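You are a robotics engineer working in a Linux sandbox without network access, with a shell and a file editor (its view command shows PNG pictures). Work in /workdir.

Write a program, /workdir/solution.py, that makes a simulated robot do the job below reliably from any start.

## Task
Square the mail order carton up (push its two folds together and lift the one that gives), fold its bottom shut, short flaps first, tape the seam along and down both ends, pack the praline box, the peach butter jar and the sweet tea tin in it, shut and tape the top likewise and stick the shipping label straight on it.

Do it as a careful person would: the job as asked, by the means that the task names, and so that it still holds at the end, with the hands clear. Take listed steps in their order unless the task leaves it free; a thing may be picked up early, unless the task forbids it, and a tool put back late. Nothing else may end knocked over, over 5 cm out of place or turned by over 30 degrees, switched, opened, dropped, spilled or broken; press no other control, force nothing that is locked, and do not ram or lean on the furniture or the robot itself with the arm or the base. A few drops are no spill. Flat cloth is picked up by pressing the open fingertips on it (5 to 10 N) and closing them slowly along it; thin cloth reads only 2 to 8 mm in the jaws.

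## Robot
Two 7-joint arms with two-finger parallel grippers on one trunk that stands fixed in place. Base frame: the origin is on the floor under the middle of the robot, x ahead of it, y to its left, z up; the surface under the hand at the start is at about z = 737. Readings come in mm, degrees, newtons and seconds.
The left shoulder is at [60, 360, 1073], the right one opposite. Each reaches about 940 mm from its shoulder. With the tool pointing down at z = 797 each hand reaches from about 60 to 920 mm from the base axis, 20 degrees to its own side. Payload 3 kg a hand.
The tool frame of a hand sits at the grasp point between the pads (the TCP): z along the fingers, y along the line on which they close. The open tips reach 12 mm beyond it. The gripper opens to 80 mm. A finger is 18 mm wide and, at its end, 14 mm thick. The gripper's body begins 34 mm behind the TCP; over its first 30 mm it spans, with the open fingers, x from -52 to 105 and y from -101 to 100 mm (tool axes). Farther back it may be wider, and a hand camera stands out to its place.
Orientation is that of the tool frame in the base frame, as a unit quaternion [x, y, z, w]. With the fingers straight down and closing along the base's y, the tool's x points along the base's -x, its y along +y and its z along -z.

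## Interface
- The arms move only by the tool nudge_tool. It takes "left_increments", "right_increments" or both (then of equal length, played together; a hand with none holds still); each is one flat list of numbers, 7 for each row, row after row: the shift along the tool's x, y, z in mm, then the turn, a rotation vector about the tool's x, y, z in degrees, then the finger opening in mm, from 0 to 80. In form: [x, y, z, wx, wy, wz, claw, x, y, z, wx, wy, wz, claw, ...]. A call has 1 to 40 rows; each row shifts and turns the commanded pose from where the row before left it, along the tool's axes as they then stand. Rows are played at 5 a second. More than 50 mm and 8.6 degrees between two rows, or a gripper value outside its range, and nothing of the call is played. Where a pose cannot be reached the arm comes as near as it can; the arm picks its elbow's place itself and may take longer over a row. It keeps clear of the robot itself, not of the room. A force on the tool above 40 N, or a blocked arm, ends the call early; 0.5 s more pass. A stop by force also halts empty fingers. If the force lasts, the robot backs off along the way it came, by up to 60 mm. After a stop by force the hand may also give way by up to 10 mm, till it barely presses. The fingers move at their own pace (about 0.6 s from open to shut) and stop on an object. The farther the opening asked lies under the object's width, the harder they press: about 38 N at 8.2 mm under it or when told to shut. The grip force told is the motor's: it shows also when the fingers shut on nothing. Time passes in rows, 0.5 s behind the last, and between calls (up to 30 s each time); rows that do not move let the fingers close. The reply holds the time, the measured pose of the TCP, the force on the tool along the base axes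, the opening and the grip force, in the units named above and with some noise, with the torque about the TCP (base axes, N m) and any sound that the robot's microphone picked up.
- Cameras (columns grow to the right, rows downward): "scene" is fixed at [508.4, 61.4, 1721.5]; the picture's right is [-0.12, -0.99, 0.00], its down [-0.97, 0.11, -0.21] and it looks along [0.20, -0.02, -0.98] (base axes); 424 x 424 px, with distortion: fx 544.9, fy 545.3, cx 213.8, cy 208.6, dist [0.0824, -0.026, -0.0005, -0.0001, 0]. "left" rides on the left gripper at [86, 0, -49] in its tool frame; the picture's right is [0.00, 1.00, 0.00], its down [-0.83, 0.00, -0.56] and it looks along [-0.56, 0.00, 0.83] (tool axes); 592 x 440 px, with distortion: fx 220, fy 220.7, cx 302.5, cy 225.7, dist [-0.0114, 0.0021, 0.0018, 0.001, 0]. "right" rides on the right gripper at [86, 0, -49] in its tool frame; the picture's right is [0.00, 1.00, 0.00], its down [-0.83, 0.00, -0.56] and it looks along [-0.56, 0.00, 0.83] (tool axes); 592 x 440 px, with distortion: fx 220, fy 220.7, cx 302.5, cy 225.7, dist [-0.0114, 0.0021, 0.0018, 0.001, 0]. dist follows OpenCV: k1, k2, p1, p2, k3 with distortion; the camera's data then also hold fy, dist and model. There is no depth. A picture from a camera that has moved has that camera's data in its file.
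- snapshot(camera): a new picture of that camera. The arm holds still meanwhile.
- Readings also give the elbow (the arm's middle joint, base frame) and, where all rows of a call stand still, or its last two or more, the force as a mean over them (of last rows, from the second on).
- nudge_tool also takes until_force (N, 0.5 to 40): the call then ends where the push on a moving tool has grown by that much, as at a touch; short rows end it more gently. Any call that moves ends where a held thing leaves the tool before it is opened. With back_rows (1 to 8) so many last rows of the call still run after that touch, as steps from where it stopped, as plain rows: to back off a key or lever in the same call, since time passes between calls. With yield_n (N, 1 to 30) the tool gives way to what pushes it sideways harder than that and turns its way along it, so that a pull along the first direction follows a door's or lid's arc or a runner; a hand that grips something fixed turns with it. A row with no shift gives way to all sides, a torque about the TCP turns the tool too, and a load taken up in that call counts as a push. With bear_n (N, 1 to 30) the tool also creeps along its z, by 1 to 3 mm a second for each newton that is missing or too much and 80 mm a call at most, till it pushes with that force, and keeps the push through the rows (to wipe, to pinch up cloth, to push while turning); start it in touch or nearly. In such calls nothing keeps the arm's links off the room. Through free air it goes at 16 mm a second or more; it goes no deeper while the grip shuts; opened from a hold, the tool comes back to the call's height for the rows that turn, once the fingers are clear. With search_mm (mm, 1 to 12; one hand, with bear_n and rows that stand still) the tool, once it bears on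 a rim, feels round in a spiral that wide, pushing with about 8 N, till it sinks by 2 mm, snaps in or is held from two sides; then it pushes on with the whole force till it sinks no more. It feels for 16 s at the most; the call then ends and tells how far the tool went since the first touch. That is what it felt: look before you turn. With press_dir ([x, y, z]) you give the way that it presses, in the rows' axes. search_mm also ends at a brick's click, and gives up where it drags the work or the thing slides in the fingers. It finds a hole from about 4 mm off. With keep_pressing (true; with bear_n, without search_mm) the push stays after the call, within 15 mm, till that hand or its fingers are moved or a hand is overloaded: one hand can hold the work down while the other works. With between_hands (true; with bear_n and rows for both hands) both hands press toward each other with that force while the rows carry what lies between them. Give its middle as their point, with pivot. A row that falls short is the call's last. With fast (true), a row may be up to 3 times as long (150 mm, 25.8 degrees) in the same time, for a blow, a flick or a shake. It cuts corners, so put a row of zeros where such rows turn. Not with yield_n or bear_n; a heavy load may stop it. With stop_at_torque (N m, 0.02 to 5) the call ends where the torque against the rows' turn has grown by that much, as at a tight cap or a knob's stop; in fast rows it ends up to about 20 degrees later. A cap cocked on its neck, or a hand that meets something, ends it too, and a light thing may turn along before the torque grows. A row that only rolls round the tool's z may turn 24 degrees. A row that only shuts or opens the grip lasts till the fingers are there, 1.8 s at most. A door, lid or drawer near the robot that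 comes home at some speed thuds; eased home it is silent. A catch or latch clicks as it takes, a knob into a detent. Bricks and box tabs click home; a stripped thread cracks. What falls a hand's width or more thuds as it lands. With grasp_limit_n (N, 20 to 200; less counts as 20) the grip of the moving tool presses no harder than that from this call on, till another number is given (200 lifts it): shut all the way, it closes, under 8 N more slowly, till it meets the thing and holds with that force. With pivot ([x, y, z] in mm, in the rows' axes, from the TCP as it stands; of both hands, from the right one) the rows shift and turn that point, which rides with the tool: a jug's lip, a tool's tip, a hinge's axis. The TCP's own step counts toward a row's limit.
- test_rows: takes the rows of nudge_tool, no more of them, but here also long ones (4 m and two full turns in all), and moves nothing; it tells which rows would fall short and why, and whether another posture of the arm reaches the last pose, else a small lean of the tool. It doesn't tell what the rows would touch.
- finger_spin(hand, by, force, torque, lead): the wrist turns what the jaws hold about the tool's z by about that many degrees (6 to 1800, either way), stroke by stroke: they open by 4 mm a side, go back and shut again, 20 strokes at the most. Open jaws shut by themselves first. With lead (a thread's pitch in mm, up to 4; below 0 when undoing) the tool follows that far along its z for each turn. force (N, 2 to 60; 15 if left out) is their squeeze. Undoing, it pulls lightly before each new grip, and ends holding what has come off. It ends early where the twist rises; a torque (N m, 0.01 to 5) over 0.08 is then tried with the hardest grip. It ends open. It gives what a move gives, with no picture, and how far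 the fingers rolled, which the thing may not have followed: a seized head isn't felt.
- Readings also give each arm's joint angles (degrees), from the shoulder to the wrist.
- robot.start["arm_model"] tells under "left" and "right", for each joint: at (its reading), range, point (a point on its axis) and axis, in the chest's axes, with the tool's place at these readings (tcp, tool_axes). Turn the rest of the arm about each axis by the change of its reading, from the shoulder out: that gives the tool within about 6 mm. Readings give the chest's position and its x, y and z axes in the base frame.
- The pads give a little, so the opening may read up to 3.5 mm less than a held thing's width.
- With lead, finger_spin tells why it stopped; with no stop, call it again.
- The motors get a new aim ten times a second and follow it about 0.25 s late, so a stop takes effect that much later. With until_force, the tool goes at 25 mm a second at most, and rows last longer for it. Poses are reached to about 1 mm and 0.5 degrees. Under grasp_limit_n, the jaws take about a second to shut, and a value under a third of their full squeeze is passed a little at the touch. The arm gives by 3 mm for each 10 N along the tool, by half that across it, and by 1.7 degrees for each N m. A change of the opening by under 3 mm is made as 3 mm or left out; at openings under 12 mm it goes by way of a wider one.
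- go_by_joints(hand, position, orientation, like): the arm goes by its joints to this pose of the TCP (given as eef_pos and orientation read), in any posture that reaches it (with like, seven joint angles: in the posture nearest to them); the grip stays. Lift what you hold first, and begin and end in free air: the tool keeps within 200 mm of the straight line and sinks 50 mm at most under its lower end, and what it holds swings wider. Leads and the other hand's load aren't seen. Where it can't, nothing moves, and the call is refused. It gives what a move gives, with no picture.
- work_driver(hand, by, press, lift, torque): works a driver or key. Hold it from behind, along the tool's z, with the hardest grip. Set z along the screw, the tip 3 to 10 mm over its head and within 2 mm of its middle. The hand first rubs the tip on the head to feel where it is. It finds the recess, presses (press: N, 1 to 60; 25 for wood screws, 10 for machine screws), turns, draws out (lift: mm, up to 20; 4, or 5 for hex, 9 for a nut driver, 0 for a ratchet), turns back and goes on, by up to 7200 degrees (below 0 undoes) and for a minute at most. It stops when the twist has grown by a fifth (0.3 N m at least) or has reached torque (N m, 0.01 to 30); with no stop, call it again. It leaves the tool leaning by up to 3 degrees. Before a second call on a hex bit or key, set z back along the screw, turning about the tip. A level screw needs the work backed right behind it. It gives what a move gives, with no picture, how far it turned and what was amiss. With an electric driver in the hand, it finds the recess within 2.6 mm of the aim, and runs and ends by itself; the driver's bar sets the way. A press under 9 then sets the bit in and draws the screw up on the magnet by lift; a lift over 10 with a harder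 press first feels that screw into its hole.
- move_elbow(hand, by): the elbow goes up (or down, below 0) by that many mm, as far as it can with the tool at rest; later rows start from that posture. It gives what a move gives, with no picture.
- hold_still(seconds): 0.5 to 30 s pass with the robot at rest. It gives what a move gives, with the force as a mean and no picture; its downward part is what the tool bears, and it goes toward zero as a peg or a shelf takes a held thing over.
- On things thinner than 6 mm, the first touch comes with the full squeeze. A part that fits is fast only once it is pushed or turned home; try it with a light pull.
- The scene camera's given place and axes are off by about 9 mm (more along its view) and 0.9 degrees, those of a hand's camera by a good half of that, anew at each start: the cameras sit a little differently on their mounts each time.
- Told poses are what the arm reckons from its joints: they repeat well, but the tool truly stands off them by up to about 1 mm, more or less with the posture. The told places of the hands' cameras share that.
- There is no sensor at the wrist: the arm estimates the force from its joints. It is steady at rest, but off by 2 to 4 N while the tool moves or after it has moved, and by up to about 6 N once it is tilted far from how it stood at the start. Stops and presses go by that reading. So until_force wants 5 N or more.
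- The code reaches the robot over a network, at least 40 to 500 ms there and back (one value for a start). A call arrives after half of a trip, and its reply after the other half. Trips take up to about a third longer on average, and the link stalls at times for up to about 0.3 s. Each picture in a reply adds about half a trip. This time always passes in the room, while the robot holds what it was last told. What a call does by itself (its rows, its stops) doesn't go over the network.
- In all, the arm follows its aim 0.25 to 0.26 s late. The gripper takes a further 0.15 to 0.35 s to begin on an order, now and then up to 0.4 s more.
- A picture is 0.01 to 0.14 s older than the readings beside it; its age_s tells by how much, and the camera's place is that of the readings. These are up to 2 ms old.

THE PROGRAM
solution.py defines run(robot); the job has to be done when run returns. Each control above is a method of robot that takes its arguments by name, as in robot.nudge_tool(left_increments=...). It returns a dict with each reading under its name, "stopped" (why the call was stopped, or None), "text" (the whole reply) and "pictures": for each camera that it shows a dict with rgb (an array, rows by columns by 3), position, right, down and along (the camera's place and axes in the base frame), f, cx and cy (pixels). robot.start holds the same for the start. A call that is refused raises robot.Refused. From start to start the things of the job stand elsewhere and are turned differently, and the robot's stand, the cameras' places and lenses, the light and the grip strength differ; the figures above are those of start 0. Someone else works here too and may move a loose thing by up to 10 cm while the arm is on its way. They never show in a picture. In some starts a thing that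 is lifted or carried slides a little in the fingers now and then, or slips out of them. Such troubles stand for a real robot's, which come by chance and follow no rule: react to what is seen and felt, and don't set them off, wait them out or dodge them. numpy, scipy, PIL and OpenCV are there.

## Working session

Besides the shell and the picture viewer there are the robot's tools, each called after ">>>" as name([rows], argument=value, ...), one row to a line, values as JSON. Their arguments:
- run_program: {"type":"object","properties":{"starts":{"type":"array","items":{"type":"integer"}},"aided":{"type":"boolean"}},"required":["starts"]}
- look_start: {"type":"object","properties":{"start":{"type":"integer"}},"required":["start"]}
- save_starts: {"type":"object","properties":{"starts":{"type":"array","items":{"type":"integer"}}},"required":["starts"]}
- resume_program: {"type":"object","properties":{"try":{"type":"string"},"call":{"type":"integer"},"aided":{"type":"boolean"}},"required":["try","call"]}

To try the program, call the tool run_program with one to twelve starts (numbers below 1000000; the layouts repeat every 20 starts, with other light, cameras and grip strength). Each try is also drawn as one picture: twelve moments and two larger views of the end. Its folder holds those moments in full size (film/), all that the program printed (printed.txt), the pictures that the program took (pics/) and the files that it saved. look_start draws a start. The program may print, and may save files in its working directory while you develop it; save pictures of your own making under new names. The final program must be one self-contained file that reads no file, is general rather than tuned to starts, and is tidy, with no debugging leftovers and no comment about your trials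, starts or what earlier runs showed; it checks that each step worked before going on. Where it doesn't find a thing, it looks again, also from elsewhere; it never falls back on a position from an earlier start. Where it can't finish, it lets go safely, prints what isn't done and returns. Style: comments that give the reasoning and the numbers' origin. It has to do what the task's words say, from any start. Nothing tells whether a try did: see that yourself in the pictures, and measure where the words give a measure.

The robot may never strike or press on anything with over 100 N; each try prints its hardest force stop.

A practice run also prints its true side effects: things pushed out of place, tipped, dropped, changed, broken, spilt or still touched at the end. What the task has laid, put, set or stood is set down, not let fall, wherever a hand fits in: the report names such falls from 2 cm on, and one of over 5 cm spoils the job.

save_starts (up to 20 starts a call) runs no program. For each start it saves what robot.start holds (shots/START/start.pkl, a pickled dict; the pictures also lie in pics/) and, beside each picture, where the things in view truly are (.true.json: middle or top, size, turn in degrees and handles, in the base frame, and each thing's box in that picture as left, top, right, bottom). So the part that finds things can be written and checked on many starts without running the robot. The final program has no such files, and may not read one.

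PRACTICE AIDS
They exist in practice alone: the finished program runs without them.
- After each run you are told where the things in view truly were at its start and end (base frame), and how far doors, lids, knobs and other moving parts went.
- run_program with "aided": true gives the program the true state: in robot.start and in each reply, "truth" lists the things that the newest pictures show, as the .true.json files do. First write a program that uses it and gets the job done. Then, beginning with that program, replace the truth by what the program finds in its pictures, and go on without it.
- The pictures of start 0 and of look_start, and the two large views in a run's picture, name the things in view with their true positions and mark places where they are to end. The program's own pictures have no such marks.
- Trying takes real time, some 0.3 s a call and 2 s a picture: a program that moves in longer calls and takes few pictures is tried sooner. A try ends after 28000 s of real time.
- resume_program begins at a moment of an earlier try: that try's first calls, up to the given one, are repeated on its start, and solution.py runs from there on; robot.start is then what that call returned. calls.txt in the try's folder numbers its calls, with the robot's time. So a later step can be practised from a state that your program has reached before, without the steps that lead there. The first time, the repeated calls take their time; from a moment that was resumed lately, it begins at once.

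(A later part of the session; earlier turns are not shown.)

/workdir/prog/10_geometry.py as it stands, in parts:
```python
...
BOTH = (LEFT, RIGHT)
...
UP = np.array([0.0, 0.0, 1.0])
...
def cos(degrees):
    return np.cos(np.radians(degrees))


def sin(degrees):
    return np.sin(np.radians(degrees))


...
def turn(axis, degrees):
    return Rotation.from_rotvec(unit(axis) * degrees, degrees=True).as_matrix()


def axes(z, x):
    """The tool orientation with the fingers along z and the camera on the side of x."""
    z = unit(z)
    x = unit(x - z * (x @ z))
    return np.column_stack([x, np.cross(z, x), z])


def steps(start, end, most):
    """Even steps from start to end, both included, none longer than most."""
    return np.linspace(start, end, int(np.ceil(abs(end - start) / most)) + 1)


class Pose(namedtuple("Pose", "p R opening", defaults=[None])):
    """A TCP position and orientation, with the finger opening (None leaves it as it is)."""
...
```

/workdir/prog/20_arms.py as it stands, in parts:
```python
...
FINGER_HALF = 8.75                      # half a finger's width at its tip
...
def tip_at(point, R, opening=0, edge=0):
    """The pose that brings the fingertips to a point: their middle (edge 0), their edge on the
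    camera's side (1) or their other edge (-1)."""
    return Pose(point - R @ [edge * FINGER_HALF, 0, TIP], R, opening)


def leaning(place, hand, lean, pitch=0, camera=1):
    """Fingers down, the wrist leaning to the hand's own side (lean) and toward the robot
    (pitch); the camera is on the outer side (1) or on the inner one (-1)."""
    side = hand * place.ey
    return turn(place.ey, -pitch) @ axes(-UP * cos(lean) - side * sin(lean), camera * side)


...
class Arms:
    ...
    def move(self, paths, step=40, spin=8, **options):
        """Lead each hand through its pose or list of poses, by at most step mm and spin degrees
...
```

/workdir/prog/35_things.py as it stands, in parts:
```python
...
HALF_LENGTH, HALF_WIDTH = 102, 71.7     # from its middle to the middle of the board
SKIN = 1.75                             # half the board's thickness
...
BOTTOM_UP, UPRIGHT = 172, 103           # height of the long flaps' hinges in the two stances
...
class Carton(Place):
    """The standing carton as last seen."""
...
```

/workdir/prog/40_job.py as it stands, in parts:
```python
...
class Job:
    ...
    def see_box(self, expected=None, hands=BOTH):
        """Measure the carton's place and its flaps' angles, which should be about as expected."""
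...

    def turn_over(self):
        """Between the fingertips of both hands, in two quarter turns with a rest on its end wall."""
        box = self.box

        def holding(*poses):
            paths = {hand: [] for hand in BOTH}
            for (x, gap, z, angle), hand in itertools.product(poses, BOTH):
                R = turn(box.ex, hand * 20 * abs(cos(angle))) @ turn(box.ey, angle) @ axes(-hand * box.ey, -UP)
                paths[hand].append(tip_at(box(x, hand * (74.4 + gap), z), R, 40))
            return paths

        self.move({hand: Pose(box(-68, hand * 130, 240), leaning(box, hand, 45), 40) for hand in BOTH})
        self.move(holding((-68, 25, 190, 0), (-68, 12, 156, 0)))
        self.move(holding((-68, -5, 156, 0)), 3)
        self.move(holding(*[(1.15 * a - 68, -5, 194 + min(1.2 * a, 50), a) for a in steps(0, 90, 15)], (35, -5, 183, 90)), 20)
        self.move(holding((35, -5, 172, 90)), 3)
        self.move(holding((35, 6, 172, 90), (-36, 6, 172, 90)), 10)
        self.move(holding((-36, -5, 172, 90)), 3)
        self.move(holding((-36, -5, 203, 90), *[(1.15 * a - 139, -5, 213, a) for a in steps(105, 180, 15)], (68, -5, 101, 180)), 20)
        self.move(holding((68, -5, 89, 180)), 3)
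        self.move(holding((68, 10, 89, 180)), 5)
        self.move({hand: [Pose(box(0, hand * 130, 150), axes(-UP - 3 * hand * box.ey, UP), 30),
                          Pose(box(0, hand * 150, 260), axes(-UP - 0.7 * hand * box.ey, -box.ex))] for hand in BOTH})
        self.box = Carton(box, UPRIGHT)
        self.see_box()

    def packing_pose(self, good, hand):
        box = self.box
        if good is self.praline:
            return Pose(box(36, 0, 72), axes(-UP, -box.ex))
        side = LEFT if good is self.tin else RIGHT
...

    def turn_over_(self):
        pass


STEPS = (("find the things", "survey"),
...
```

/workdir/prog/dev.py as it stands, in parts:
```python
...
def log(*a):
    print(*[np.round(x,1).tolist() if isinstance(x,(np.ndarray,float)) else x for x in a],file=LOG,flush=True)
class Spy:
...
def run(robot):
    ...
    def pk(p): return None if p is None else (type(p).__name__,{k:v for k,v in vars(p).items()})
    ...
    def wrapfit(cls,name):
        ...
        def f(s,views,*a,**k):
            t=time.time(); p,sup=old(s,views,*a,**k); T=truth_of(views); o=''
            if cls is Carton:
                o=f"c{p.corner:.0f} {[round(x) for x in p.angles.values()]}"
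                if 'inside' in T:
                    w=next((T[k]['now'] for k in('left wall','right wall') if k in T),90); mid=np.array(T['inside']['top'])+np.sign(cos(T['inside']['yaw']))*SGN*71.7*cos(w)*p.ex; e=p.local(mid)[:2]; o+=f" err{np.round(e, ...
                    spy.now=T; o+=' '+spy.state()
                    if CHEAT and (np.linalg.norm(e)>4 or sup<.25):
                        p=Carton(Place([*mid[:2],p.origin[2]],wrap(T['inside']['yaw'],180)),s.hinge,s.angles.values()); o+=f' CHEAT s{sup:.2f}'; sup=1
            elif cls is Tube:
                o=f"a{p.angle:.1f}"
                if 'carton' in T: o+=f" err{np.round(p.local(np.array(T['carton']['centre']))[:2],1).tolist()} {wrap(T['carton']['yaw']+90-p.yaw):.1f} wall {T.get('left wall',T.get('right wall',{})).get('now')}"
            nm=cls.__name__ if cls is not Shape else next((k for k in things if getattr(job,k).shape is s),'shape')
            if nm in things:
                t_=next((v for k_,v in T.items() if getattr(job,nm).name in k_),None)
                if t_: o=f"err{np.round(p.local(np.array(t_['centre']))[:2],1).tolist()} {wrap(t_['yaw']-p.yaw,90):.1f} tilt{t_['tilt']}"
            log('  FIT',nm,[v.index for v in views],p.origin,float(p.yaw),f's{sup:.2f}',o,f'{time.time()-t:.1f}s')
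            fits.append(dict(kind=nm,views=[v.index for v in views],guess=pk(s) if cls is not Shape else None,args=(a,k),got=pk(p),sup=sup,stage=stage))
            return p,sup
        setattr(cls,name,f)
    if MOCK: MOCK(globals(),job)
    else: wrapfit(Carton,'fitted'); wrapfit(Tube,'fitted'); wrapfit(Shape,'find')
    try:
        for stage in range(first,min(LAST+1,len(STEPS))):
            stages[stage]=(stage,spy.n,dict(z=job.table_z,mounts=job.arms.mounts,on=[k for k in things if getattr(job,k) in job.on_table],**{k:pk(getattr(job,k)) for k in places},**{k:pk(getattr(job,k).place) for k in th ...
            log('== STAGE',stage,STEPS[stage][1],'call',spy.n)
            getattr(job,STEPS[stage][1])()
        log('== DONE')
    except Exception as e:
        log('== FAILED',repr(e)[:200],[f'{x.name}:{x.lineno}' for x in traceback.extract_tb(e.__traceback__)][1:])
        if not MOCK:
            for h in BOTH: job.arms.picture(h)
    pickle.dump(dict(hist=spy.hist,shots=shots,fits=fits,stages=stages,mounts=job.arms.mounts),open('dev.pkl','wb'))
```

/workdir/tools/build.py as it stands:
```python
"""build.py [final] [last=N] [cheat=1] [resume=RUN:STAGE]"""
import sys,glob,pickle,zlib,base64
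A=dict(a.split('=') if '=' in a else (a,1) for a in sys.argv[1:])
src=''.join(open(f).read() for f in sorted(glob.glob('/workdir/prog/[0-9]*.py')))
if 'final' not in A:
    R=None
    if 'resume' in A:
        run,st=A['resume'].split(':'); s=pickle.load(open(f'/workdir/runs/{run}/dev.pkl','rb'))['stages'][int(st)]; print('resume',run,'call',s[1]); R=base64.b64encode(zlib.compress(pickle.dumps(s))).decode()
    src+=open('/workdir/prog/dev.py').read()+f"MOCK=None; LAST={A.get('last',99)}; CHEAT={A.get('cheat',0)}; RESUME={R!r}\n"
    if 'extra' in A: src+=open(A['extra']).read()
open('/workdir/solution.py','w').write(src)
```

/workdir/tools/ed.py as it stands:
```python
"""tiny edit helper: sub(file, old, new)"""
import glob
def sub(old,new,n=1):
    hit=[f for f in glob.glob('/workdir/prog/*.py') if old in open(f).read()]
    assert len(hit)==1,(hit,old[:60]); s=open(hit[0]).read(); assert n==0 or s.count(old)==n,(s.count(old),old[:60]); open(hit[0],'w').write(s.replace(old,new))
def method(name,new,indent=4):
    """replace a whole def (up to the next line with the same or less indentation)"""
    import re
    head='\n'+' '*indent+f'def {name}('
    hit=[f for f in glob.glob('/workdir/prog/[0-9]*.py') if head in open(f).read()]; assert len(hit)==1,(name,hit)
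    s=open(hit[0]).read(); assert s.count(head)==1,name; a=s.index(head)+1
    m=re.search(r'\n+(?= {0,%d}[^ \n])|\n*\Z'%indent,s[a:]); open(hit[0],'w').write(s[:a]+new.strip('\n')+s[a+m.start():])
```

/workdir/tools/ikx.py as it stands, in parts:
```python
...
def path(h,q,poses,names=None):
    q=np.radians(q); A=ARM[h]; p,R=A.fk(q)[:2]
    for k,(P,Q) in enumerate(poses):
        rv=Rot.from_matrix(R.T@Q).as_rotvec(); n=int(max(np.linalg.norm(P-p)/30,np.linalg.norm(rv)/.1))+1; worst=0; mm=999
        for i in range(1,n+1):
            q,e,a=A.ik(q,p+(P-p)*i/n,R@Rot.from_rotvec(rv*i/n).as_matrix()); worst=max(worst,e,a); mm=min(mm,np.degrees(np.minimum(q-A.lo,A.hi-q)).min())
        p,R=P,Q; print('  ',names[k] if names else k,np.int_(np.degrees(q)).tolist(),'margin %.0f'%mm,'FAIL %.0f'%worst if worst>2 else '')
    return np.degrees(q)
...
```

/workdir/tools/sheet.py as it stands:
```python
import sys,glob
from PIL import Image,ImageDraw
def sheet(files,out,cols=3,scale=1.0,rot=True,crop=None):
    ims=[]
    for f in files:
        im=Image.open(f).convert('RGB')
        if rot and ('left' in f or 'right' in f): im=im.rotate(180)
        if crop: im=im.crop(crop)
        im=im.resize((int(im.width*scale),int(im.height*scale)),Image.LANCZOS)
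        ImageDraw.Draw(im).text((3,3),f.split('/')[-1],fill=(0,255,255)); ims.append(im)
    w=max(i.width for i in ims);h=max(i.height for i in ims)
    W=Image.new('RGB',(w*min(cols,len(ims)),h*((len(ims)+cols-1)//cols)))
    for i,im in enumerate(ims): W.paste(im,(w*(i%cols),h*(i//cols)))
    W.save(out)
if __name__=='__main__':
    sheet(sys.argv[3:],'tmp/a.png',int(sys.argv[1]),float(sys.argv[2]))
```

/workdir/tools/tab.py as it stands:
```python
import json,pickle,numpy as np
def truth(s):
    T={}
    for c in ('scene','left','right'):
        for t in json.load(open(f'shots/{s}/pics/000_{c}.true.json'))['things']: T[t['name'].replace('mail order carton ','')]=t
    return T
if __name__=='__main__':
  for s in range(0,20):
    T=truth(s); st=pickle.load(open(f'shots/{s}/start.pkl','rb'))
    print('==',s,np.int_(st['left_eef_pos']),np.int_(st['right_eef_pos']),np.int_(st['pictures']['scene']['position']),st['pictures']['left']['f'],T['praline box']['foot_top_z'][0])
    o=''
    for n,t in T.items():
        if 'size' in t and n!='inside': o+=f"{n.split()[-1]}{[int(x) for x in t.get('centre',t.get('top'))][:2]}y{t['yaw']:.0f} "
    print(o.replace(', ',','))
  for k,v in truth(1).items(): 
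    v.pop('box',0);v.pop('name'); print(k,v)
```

View /workdir/runs/054_start7/film.png

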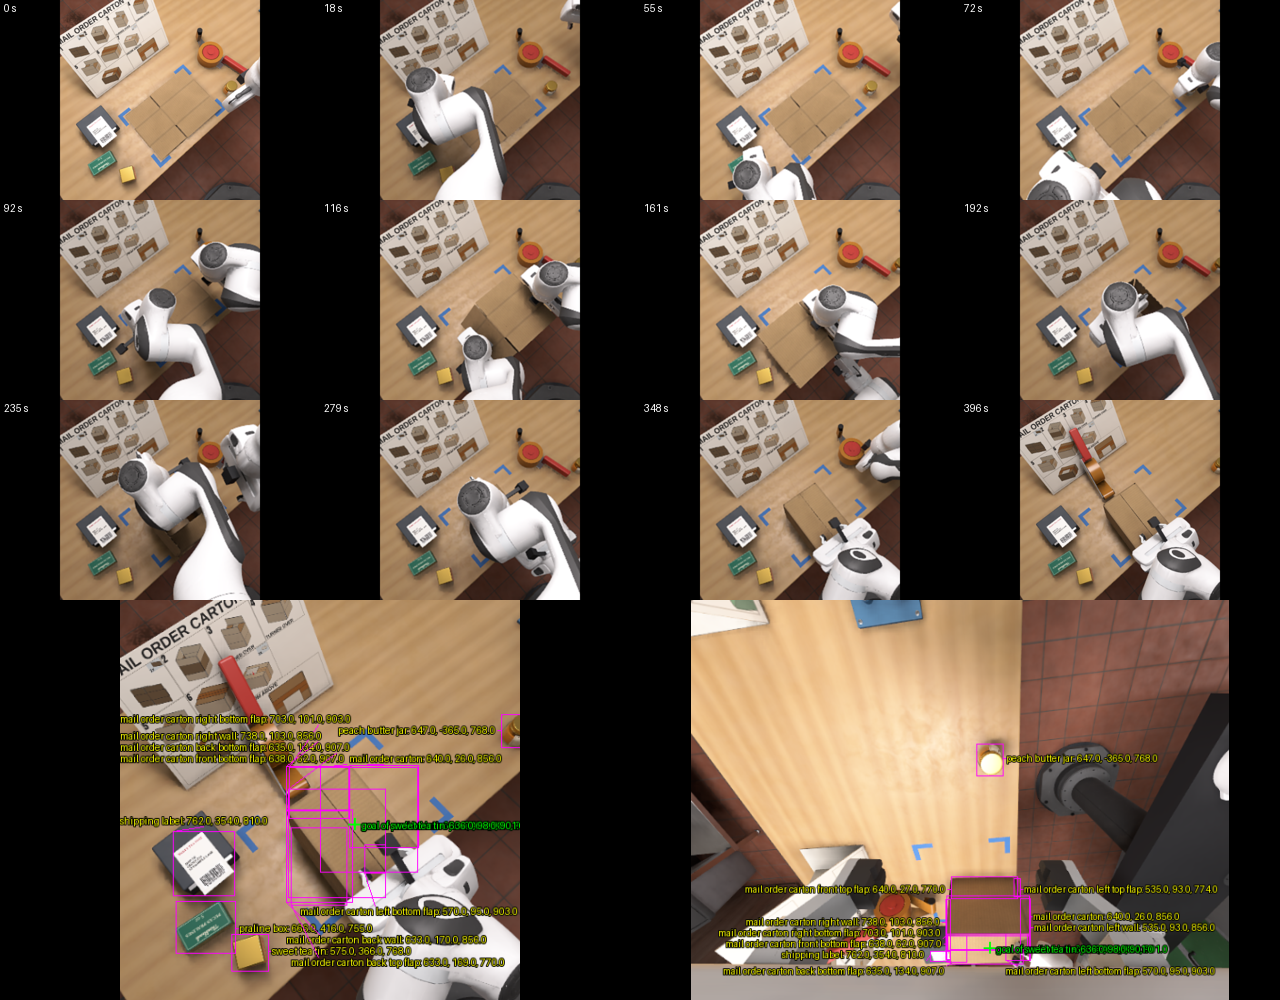

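View /workdir/runs/054_start3/film/11_430s.png

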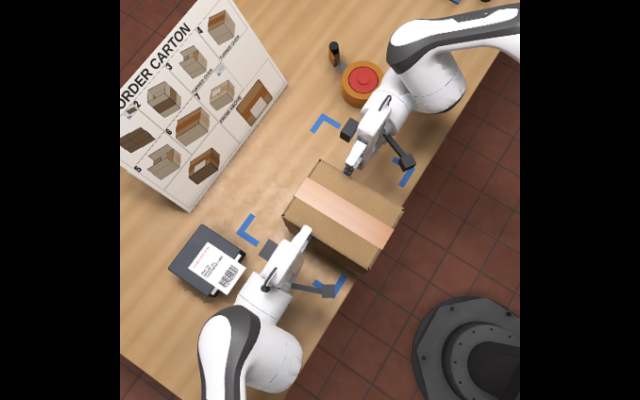

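```bash
cd /workdir && ls exp; grep -l "turn" exp/* | head -20; cat runs/054_start7/printed.txt | tail -5; sed -n 150,162p runs/054_start7/calls.txt | cut -c1-200; ls runs
```

```text
e1.py
e10.py
e11.py
e12.py
e13.py
e14.py
e15.py
e16.py
e17.py
e18.py
e19.py
e2.py
e20.py
e21.py
e22.py
e23.py
e24.py
e25.py
e26.py
e27.py
e28.py
e29.py
e3.py
e30.py
e31.py
e32.py
e33.py
e34.py
e35.py
e36.py
e37.py
e38.py
e39.py
e4.py
e40.py
e41.py
e42.py
e5.py
e6.py
e7.py
e8.py
e9.py
exp/e10.py
exp/e11.py
exp/e12.py
exp/e13.py
exp/e14.py
exp/e15.py
exp/e16.py
exp/e17.py
exp/e18.py
exp/e19.py
exp/e20.py
exp/e21.py
exp/e22.py
exp/e23.py
exp/e24.py
exp/e25.py
exp/e26.py
exp/e27.py
exp/e28.py
exp/e29.py
  File "solution.py", line 1607, in run
    pickle.dump(dict(hist=spy.hist,shots=shots,fits=fits,stages=stages,mounts=job.arms.mounts),open('dev.pkl','wb'))
    ~~~~~~~~~~~^^^^^^^^^^^^^^^^^^^^^^^^^^^^^^^^^^^^^^^^^^^^^^^^^^^^^^^^^^^^^^^^^^^^^^^^^^^^^^^^^^^^^^^^^^^^^^^^^^^^^
_pickle.PicklingError: Can't pickle <class '<run_path>.Place'>: import of module '<run_path>' failed
150 344.5 s nudge_tool
151 346.2 s nudge_tool
152 348.1 s nudge_tool
153 351.8 s nudge_tool
154 357.4 s nudge_tool
155 358.6 s hold_still
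156 358.9 s snapshot
157 359.3 s snapshot
158 362.9 s nudge_tool
159 367.6 s nudge_tool
160 369.3 s nudge_tool
161 371.2 s go_by_joints
162 372.4 s hold_still
002_start0
003_start1
004_start1
005_start1
006_start1
007_start1
008_start1
009_start1
010_start1
011_start3
012_start1
013_start1
014_start1
015_start1
016_start1
017_start1
018_start1
019_start1
020_start1
021_start1
022_start1
023_start1
024_start1
025_start1
026_start1
027_start1
028_start1
029_start1
030_start1
031_start1
032_start1
033_start1
034_start1
035_start1
036_start1
037_start1
038_start1
039_start1
040_start1
041_start1
042_start1
043_start1
044_start1
045_start1
046_start1
047_start1
048_start1
049_start20
049_start21
049_start22
049_start23
049_start24
049_start25
049_start26
049_start27
049_start28
049_start29
050_start1
050_start5
050_start8
050_start9
051_start9
052_start0
052_start10
052_start11
052_start15
052_start18
052_start2
052_start9
053_start11
054_start3
054_start5
054_start7
054_start9
```

```bash
cd /workdir && grep -n "74.4\|def flip\|def hold\|turn_over" exp/*.py | head; ls -la runs/054_start7/pics | sed -n 28,40p
```

```text
exp/e28.py:5:        return (B(x,s*(74.4+y),z)-12*R[:,2],R,50)
exp/e29.py:5:        return (B(x,s*(74.4+y),z)-12*R[:,2],R,50)
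-rw-r--r-- 1 agent agent    271 Jan  1  1970 025_right.json
-rw-r--r-- 1 agent agent 364125 Jan  1  1970 025_right.png
-rw-r--r-- 1 agent agent    274 Jan  1  1970 030_left.json
-rw-r--r-- 1 agent agent 320674 Jan  1  1970 030_left.png
-rw-r--r-- 1 agent agent    274 Jan  1  1970 042_left.json
-rw-r--r-- 1 agent agent 322117 Jan  1  1970 042_left.png
-rw-r--r-- 1 agent agent    274 Jan  1  1970 048_right.json
-rw-r--r-- 1 agent agent 372542 Jan  1  1970 048_right.png
-rw-r--r-- 1 agent agent    275 Jan  1  1970 060_right.json
-rw-r--r-- 1 agent agent 377528 Jan  1  1970 060_right.png
-rw-r--r-- 1 agent agent    269 Jan  1  1970 065_left.json
-rw-r--r-- 1 agent agent 302153 Jan  1  1970 065_left.png
-rw-r--r-- 1 agent agent    277 Jan  1  1970 066_right.json
```

```bash
cd /workdir && cat exp/e28.py exp/e29.py; python tools/sheet.py 2 1.0 runs/054_start7/pics/156_left.png runs/054_start7/pics/157_right.png
```

```text
def run(robot):
    b=Bot(robot); brief(b); B=Box(b,743.); ex,ey=B.ex,B.ey
    def FL(s,x,y,z,t):
        R=rot(ex,s*13*abs(cos(t)))@rot(ey,t)@frame(-s*ey,x=-UP)
        return (B(x,s*(74.4+y),z)-12*R[:,2],R,50)
    b.move(**both(lambda s:(B(-55,s*130,240),frame(-s*ey-UP,x=-UP),50),()))
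    b.move(**both(FL,(-55,25,190,0),(-55,12,152,0)))
    b.move(**both(FL,(-55,-5,152,0)),step=3,tag='squeeze')
    b.move(**both(FL,(-55,-5,190,0),*[(-55+t,-5,190+min(t,45),t) for t in range(15,91,15)],(35,-5,170,90)),step=20,tag='roll')
    b.move(**both(FL,(35,-5,159,90)),step=3,tag='set')
    b.move(**both(FL,(35,6,159,90),(-33,6,159,90)),step=10); b.snap('scene')
    b.move(**both(FL,(-33,-5,159,90)),step=3,tag='squeeze')
    b.move(**both(FL,(-33,-5,190,90),*[(-33-(t-90)/9,-5,200,t) for t in range(105,181,15)],(-43,-5,102,180)),step=20,tag='roll')
    b.move(**both(FL,(-43,-5,90,180)),step=3,tag='set')
    b.move(**both(FL,(-43,10,90,180)),step=5,tag='let')
    b.move(**both(lambda s,y,z,l,x:(B(-40,s*y,z),frame(-UP-l*s*ey,x=x*[1,s,1]),30),(130,150,3,UP),(150,260,.7,-ex),(110,260,.27,ey)))
    B=Box(b,743.); ex,ey=B.ex,B.ey; H=103
    SP=lambda s,a,dz=0:up(on_flap(B(0,s*71.7,H),s*ey,a,frame(-UP*cos(15)-s*ey*sin(15),x=s*ey),-1,30),dz)
    b.move(**both(SP,(10,40),(10,)),step=20)
    b.move(**both(SP,*[(a,) for a in np.linspace(10,-115,20)]),tag='spread')
    b.wait(3); b.move(**both(SP,(-90,),(-70,),(-50,)),step=10,tag='off')
    RS=frame(-UP*cos(30)-ey*sin(30),x=ey); S=lambda dz:(B(0,74,H+2+dz)-RS@[8.7,0,12],RS,80)
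    RS=frame(-UP*cos(20)-ey*sin(20),x=ey)
    RW=frame(-UP*cos(20)+ex*sin(20),x=ex)
    SS=lambda s,a,dz=0:up(on_flap(B(s*102,-45,H-3.5),s*ex,a,RW,-1,0),dz)
    b.move(left=[S(30),S(5)],right=[(B(0,-130,H+110),None,0),(B(0,-100,H+110),RW)]); b.move(left=S(-7),step=3,tag='hold')
    for s,e in((1,-68),(-1,-110)):
        b.move(right=[SS(s,12,40),SS(s,12)],step=20)
        b.move(right=[SS(s,a) for a in np.linspace(12,e,15)],tag=f's{e}')
        b.wait(3); b.move(right=[SS(s,a) for a in np.linspace(e,.4*e,4)]+[SS(s,.4*e,70),(B(0,-100,H+110),RW)],tag='off')
    b.move(left=[S(130),(B(-50,250,300),None)],right=(B(-80,-80,300),None)); b.snap('right')
    b.move(right=(B(-50,-250,300),frame(-UP,x=-ey),70))
    for name,h in(('praline box','left'),('peach butter jar','right'),('sweet tea tin','left')):
        b.watch=(name,); t=b.T()[name]; B=Box(b,743.); ex,ey=B.ex,B.ey; s=1 if h=='left' else -1
        p=np.array([*t['centre'][:2],t['foot_top_z'][1]]); hh=t['size'][2]
        X=max([np.array([cos(t['yaw']+k),sin(t['yaw']+k),0]) for k in range(0,360,180 if 'pral' in name else 90)],key=lambda X:s*X[1])
        if 'pral' in name:
            R=frame(-UP*cos(22)+X*sin(22),x=X); g=p-30*X-3*UP; RP=frame(-UP,x=ey); q=B(-42,-22,7+77.5*sin(22)+37*cos(22))
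        else:
            R=frame(-UP,x=X); g=p-4*UP; RP=frame(-UP*cos(13)+ex*sin(13),x=s*ey); q=B(26,-s*33,7+(hh-4)*cos(13)+26*sin(13))
        b.move(**{h:[(g+130*UP,R,70),(g+60*UP,R,70)]}); b.snap(h); b.move(**{h:(g,R,70)},step=12)
        b.grip(h,0,grasp_limit_n=20)
        b.move(**{h:[(g+40*UP,R),(g+190*UP,R),(q+170*UP,RP)]},step=25,tag='over'); b.snap(h)
        b.move(**{h:(q+30*UP,RP)},step=15,tag='in')
        b.move(**{h:(q+1*UP,RP)},step=4,tag='down'); b.snap(h)
        b.grip(h,62); b.move(**{h:(q+40*UP,RP)},step=8,tag='left'); b.move(**{h:(q+150*UP,RP)}); b.snap(h)
        b.move(**{h:(B(-50,s*250,300),frame(-UP,x=s*ey))})
def run(robot):
    b=Bot(robot); brief(b); B=Box(b,743.); ex,ey=B.ex,B.ey
    def FL(s,x,y,z,t):
        R=rot(ex,s*13*abs(cos(t)))@rot(ey,t)@frame(-s*ey,x=-UP)
        return (B(x,s*(74.4+y),z)-12*R[:,2],R,50)
    b.move(**both(lambda s:(B(-55,s*130,240),frame(-s*ey-UP,x=-UP),50),()))
    b.move(**both(FL,(-55,25,190,0),(-55,12,152,0)))
    b.move(**both(FL,(-55,-5,152,0)),step=3)
    b.move(**both(FL,(-55,-5,190,0),*[(-55+t,-5,190+min(t,45),t) for t in range(15,91,15)],(35,-5,170,90)),step=20)
    b.move(**both(FL,(35,-5,159,90)),step=3)
    b.move(**both(FL,(35,6,159,90),(-33,6,159,90)),step=10)
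    b.move(**both(FL,(-33,-5,159,90)),step=3)
    b.move(**both(FL,(-33,-5,190,90),*[(-33+(t-90)*.95,-5,200,t) for t in range(105,181,15)],(54,-5,102,180)),step=20)
    b.move(**both(FL,(54,-5,90,180)),step=3)
    b.move(**both(FL,(54,10,90,180)),step=5,tag='let')
    b.move(**both(lambda s,y,z,l,x:(B(0,s*y,z),frame(-UP-l*s*ey,x=x*[1,s,1]),30),(130,150,3,UP),(150,260,.7,-ex),(110,260,.27,ey)))
    b.snap('scene'); B=Box(b,743.); ex,ey=B.ex,B.ey; H=103
    SP=lambda s,a,dz=0:up(on_flap(B(0,s*71.7,H),s*ey,a,frame(-UP*cos(15)-s*ey*sin(15),x=s*ey),-1,30),dz)
    b.move(**both(SP,(10,40),(10,)),step=20)
    b.move(**both(SP,*[(a,) for a in np.linspace(10,-120,20)]),tag='spread')
    b.wait(3); b.move(**both(SP,(-90,),(-70,),(-50,)),step=10,tag='off')
    RS=frame(-UP*cos(13)-ey*sin(13),x=ey); S=lambda dz:(B(25,73,H+2+dz)-RS@[8.7,0,12],RS,80)
    RW=frame(-UP*cos(15)+ey*sin(15),x=-ey)
    def SS(a,dz=0):
        d=UP*cos(a)+ex*sin(a); n=ex*cos(a)-UP*sin(a); edge=B(-102,-30,H-3.5)+70*d+1.75*n
        q=edge-14*d if a<0 else edge-14*UP
        q=q+n*max(0,-n@(q+28*ex-edge))
        return (q+14*ex-RW@[8.75,0,12]+dz*UP,RW,0)
    b.move(left=[S(40),S(30),S(5)],right=[(B(0,-130,H+110),None,0),SS(12,40),SS(12)],step=25); b.move(left=S(-11),step=3,tag='hold')
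    for a,e in((12,-40),(-40,-80),(-80,-105)): b.move(right=[SS(a) for a in np.linspace(a,e,7)],tag=f's{e}')
    b.wait(3); b.move(right=[SS(a) for a in np.linspace(e,.4*e,4)]+[SS(.4*e,70)],tag='off')
    b.move(left=[S(130),(B(-50,200,300),None)],right=[(B(-80,-80,300),None),(B(-50,-200,300),frame(-UP,x=-ey),70)]); b.snap('right','scene')
    for name,h in(('praline box','left'),('peach butter jar','right'),('sweet tea tin','left')):
        b.watch=(name,); t=b.T()[name]; B=Box(b,743.); ex,ey=B.ex,B.ey; s=1 if h=='left' else -1
        p=np.array([*t['centre'][:2],t['foot_top_z'][1]]); hh=t['size'][2]
        X=max([np.array([cos(t['yaw']+k),sin(t['yaw']+k),0]) for k in range(0,360,180 if 'pral' in name else 90)],key=lambda X:s*X[1])
        if 'pral' in name:
            X=-X; R=frame(-UP*cos(25)+X*sin(25),x=X); g=p-25*X; RP=frame(-UP,x=-ex); q=B(36,0,72)
        else:
            R=frame(-UP,x=X); g=p-4*UP; RP=frame(-UP*cos(13)-ex*sin(13),x=s*ey); q=B(-43,s*33,7+(hh-4)*cos(13)+26*sin(13))
        b.move(**{h:[(g+130*UP,R,70),(g+60*UP,R,70)]}); b.snap(h); b.move(**{h:(g,R,70)},step=12)
        b.grip(h,0,grasp_limit_n=20)
        b.move(**{h:[(g+40*UP,R),(g+200*UP,R),(g+200*UP,frame(-UP,x=s*ey)),(q+170*UP,RP)]},step=25,tag='over'); b.snap(h)
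        b.move(**{h:(q+30*UP,RP)},step=15,tag='in')
        b.move(**{h:(q+1*UP,RP)},step=4,tag='down'); b.snap(h)
        b.grip(h,62); b.move(**{h:(q+40*UP,RP)},step=8,tag='left'); b.move(**{h:(q+150*UP,RP)}); b.snap(h)
        b.move(**{h:(B(-50,s*200,300),frame(-UP,x=s*ey))})
    b.snap('scene','left','right')Traceback (most recent call last):
  File "/workdir/tools/sheet.py", line 16, in <module>
    sheet(sys.argv[3:],'tmp/a.png',int(sys.argv[1]),float(sys.argv[2]))
    ~~~~~^^^^^^^^^^^^^^^^^^^^^^^^^^^^^^^^^^^^^^^^^^^^^^^^^^^^^^^^^^^^^^
  File "/workdir/tools/sheet.py", line 6, in sheet
    im=Image.open(f).convert('RGB')
       ~~~~~~~~~~^^^
    fp = builtins.open(filename, "rb")
FileNotFoundError: [Errno 2] No such file or directory: 'runs/054_start7/pics/156_left.png'
```

View /workdir/tmp/a.png

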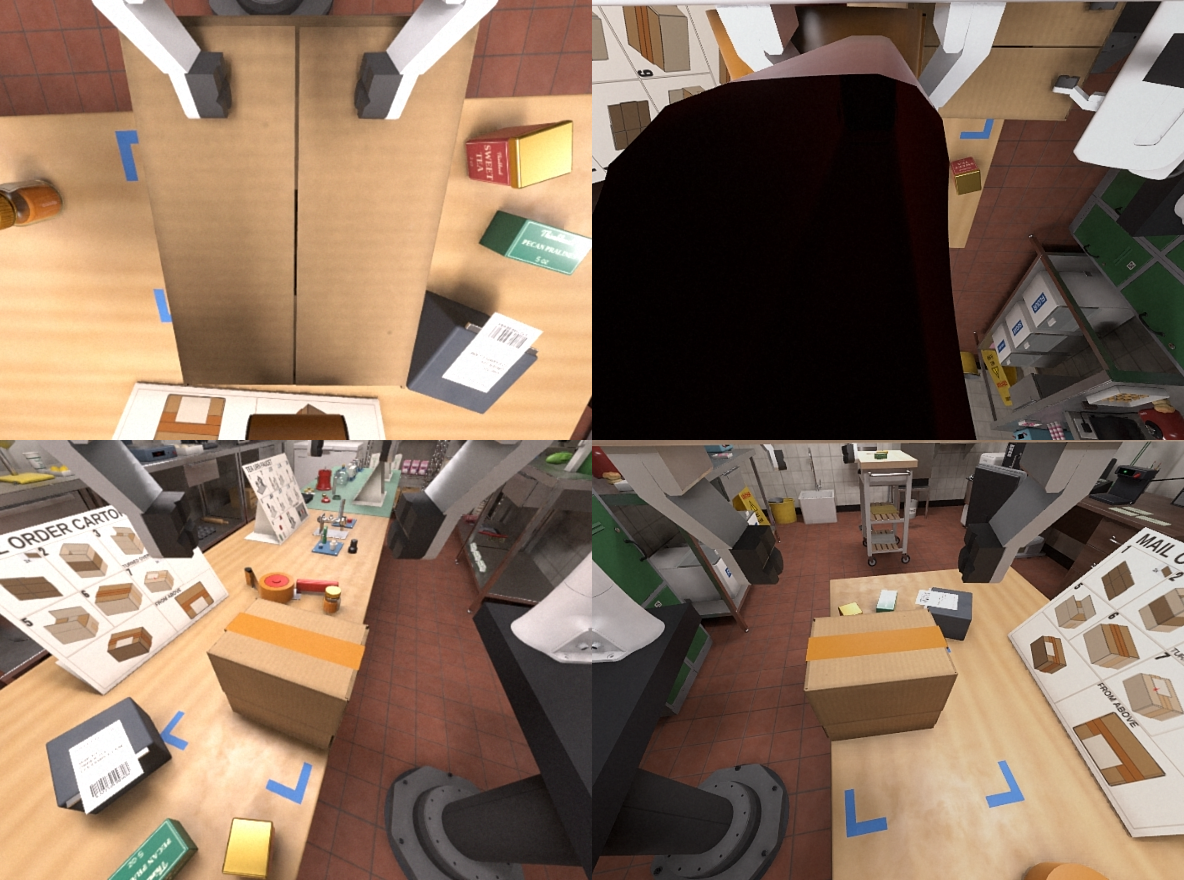

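```bash
cd /workdir && export OMP_NUM_THREADS=1 && cat > tmp/p.py <<'EOF'
import sys; sys.path.insert(0,'/workdir/tools')
from ed import *
sub("args=(a,k),got","args=[pk(x) if isinstance(x,Place) else x for x in a],got")
sub("            log('== STAGE',stage","            pickle.dump(dict(stages=stages),open('dev.pkl','wb'))\n            log('== STAGE',stage")
method('turn_over','''
    def turn_over(self):
        """Between the fingertips of both hands, in two quarter turns with a rest on its end wall."""
        box = self.box

        def holding(*poses):
            paths = {hand: [] for hand in BOTH}
            for (x, gap, z, angle), hand in itertools.product(poses, BOTH):
                tilt = 20 * cos(angle)
                R = turn(box.ey, angle) @ turn(box.ex, hand * tilt) @ axes(-hand * box.ey, -UP)
                paths[hand].append(tip_at(box(x, hand * (HALF_WIDTH + SKIN + gap + FINGER_HALF * abs(sin(tilt))), z), R, 40))
            return paths

        self.move({hand: Pose(box(-60, hand * 130, 240), leaning(box, hand, 45), 40) for hand in BOTH})
        self.move(holding((-60, 25, 190, 0), (-60, 12, 152, 0)))
        self.move(holding((-60, -7, 152, 0)), 3)
        self.move(holding((-60, -7, 190, 0)), 12)
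        self.move(holding(*[(a - 60, -7, 190 + min(1.1 * a, 47), a) for a in steps(0, 45, 15)]), 20)
        self.move(holding(*[(a - 60, -7, 190 + min(1.1 * a, 47), a) for a in steps(60, 90, 15)], (32, -7, 175, 90)), 20)
        self.move(holding((32, -7, 164, 90)), 3)
        self.move(holding((32, 6, 164, 90), (-35, 6, 164, 90)), 10)
        self.move(holding((-35, -7, 164, 90)), 3)
        self.move(holding((-35, -7, 195, 90), *[(1.05 * a - 129, -7, 205, a) for a in steps(105, 180, 15)], (60, -7, 101, 180)), 20)
        self.move(holding((60, -7, 89, 180)), 3)
        self.move(holding((60, 10, 89, 180)), 5)
        self.move({hand: [Pose(box(0, hand * 130, 150), axes(-UP - 3 * hand * box.ey, UP), 30),
                          Pose(box(0, hand * 150, 260), axes(-UP - 0.7 * hand * box.ey, -box.ex))] for hand in BOTH})
        self.box = Carton(box, UPRIGHT)
        self.see_box()
''')
sub('''
    def turn_over_(self):
        pass
''','')
EOF
python tmp/p.py && python tools/mock2.py 3 5 13 | tail -20; python tools/build.py; cat tools/mock2.py
```

```text
L3 spot [678, 20] t701 == DONE | aside jar [6,-176] 0; aside box [-25,-42] 0; SHORT lay_tape:1351 right 25mm 3d q[14,70,5,27,70,74,85]; SHORT stick_label:1455 left 5mm 1d q[41,50,-35,119,0,-33,-57]; SHORT stick_label:1456 left 11mm 3d q[41,57,-35,115,0,-33,-53]; SHORT stick_label:1459 left 2mm 1d q[38,55,-33,113,0,-33,-56]; SHORT stick_label:1466 left 13mm 3d q[49,42,-40,131,0,-33,-57]
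L5 spot [632, 9] t724 == DONE | aside tin [3,22] 0; aside jar [-38,-211] 0; aside box [-43,99] 0; SHORT fold_top:1269 right 5mm 1d q[34,34,-4,92,-164,-33,106]; SHORT fold_top:1271 right 74mm 19d q[27,51,0,67,-164,-33,107]; SHORT fold_top:1273 right 85mm 22d q[26,55,1,63,-164,-33,108]; SHORT see_box:873 right 84mm 22d q[33,31,-9,81,-164,-33,112]; SHORT fold_top:1283 right 157mm 41d q[22,37,-5,63,-164,-33,117]; SHORT fold_top:1284 right 120mm 32d q[17,57,11,48,-164,-33,106]
L13 spot [676, 28] t707 == DONE | aside jar [7,-167] 0; aside box [-51,19] 0; SHORT stick_label:1455 left 4mm 1d q[20,44,-14,115,0,-33,-77]; SHORT stick_label:1456 left 12mm 3d q[20,51,-14,111,0,-33,-76]; SHORT stick_label:1459 left 3mm 1d q[19,49,-13,110,0,-33,-77]; SHORT stick_label:1466 left 14mm 4d q[24,35,-16,127,0,-33,-78]
"""kinematic dry run of solution.py (dev build) with ideal perception: reach and collisions"""
import sys,os,pickle,glob,numpy as np,types
sys.path.insert(0,'/workdir/tools'); os.chdir('/workdir')
from mock import Mock,ARM,Rot
from tab import truth
EDGE={0:(557.8,-22,-4.1),1:(544.7,-145,-3.5),2:(575.4,230,-3.4),3:(577.4,-55,3.2),4:(524.7,-52,4.9),5:(529.8,-97,1),6:(519.7,-54,-5.4),7:(537.2,-27,6.9),8:(532.2,46,-3.7),9:(507.3,16,1.2)}
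GUN={1:(739,-444,6),2:(851,-313,-7),4:(744,-413,9),6:(774,-472,-3),15:(800,-380,5)}
if os.path.exists('tmp/edges.pkl'): e,g=pickle.load(open('tmp/edges.pkl','rb')); EDGE.update(e); GUN.update(g)
def one(n):
    os.chdir('/workdir'); st=pickle.load(open(f'shots/{n}/start.pkl','rb')); T=truth(n); out=[]; seen=set()
    src=open('solution.py').read(); os.makedirs(f'tmp/m{n}',exist_ok=True); os.chdir(f'tmp/m{n}'); G={}; exec(compile(src,'/workdir/solution.py','exec'),G)
    import traceback
    def where(): return next((f'{x.name}:{x.lineno}' for x in traceback.extract_stack()[::-1] if hasattr(G['Job'],x.name)),'')
    def note(k,v):
        if k not in seen: seen.add(k); out.append(f'{k} {v}')
    J=[]
    class M(Mock):
        def nudge_tool(s,**k):
            rows={h:np.reshape(k.get(h+'_increments',[]),(-1,7)) for h in ARM}; job=J[0]
            for h in ARM:
                for i,r in enumerate(rows[h]):
                    assert np.linalg.norm(r[:3])<=50 and np.linalg.norm(r[3:6])<=8.6
                    p,R=s.cmd[h]; p=p+R@r[:3]; R=R@Rot.from_rotvec(np.radians(r[3:6])).as_matrix(); s.cmd[h]=(p,R); s.w[h]=r[6]
                    s.q[h],e,a=ARM[h].ik(s.q[h],p,R)
                    if e>2 or a>1: note(f'SHORT {where()} {h}',f'{e:.0f}mm {a:.0f}d q{np.int_(np.degrees(s.q[h])).tolist()}')
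                    if job.gun.place is not None and p[2]<job.table_z+190:
                        P=p+G['HAND_BODY']@R.T
                        if P[:,2].min()<job.table_z+80:
                            for t in job.on_table:
                                g=min(x.gap(P) for x in t.solids()) if not(t is job.gun and where()[:4] in('take','tape')) else 9
                                if g<1: note(f'HIT {where()} {h} {t.name}',f'{g:.0f}')
                            L=job.edge.local(P)
                            if ((L[:,0]>-2)&(L[:,2]<2)).any(): note(f'TABLE {where()} {h}','')
            s.t+=max(map(len,rows.values()))*.2+.7
            return s.reply()
        def test_rows(s,**k):
            (key,rows),=k.items(); h=key.split('_')[0]; p,R=s.cmd[h]; q=s.q[h]
            for r in np.reshape(rows,(-1,7)):
                for f in np.linspace(0,1,8)[1:]: q,e,a=ARM[h].ik(q,p+R@r[:3]*f,R@Rot.from_rotvec(np.radians(r[3:6])*f).as_matrix())
                p=p+R@r[:3]; R=R@Rot.from_rotvec(np.radians(r[3:6])).as_matrix()
                if e>2 or a>1: return {h+' hand would fall short':1,'text':'short'}
            return {}
    def hook(G,job):
        J.append(job); Place=G['Place']; z=T['praline box']['foot_top_z'][0]
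        P=lambda k,d=0:Place([*T[k]['centre'][:2],z],T[k]['yaw']+d)
        if n==0: T['mail order carton']=dict(centre=[734,2],yaw=-108)
        c=P('mail order carton',90); e=EDGE.get(n,(c.origin[0]-155,c.origin[1],0))
        known={job.praline.shape:P('praline box'),job.tin.shape:P('sweet tea tin'),job.jar.shape:P('peach butter jar'),job.label.shape:P('shipping label',90),G['FLAT_CARTON']:c.shifted(0,-70),G['TABLE_EDGE']:Place([e[0],e[1],z],e[2]),
               job.gun.shape:P('red tape gun') if 'red tape gun' in T else Place([*GUN[n][:2],z],GUN[n][2])}
        def find(s,*a,**k):
            for t in job.on_table:
                if t.shape is s and t.place is not None: return t.place,1
            return known[s],1
        G['Shape'].find=find; G['Shape'].lies_at=lambda *a:True; G['calibrate']=lambda *a:job.arms.mounts
        G['Carton'].fitted=G['Tube'].fitted=lambda s,*a:(s,1)
        G['Tube'].fitted=lambda s,*a:(G['Tube'](s,89) if s.angle>80 else s,1)
        class V:
            def tint(s,c): return None
            def sample(s,m,p): return 1.0*(p[:,1]<c.origin[1]+430)*(p[:,1]>c.origin[1]-650)
        G['Arms'].picture=lambda s,h:V()
        grip=G['Arms'].grip
        def g(s,h,w,**k):
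            grip(s,h,w,**k); f=sys._getframe(1)
            if w==0 and f.f_code.co_name=='take': return f.f_locals['width']
            return w or 3.5
        G['Arms'].grip=g
        sa=G['Job'].set_aside
        def f(s,good,*a):
            p=good.place; sa(s,good,*a); out.append(f'aside {good.name[-3:]} {np.int_(good.place.origin-p.origin)[:2].tolist()} {good.place.yaw-p.yaw:.0f}')
        G['Job'].set_aside=f
        if os.path.exists('/workdir/tools/mockextra.py'): exec(open('/workdir/tools/mockextra.py').read(),dict(G=G,job=job,np=np))
    G['MOCK']=hook; m=M(st); G['run'](m); job=J[0]
    end=[l for l in open('log.txt') if l.startswith('==')][-1].strip()
    out=out[:9]; return f"L{n} spot {np.int_(job.spot.origin[:2]).tolist() if job.spot else ''} t{m.t:.0f} {end} | "+'; '.join(out).replace(', ',',')
if __name__=='__main__':
    from multiprocessing import Pool
    for o in Pool(2).imap(one,[int(a) for a in sys.argv[1:]] or range(20)): print(o,flush=True)
```

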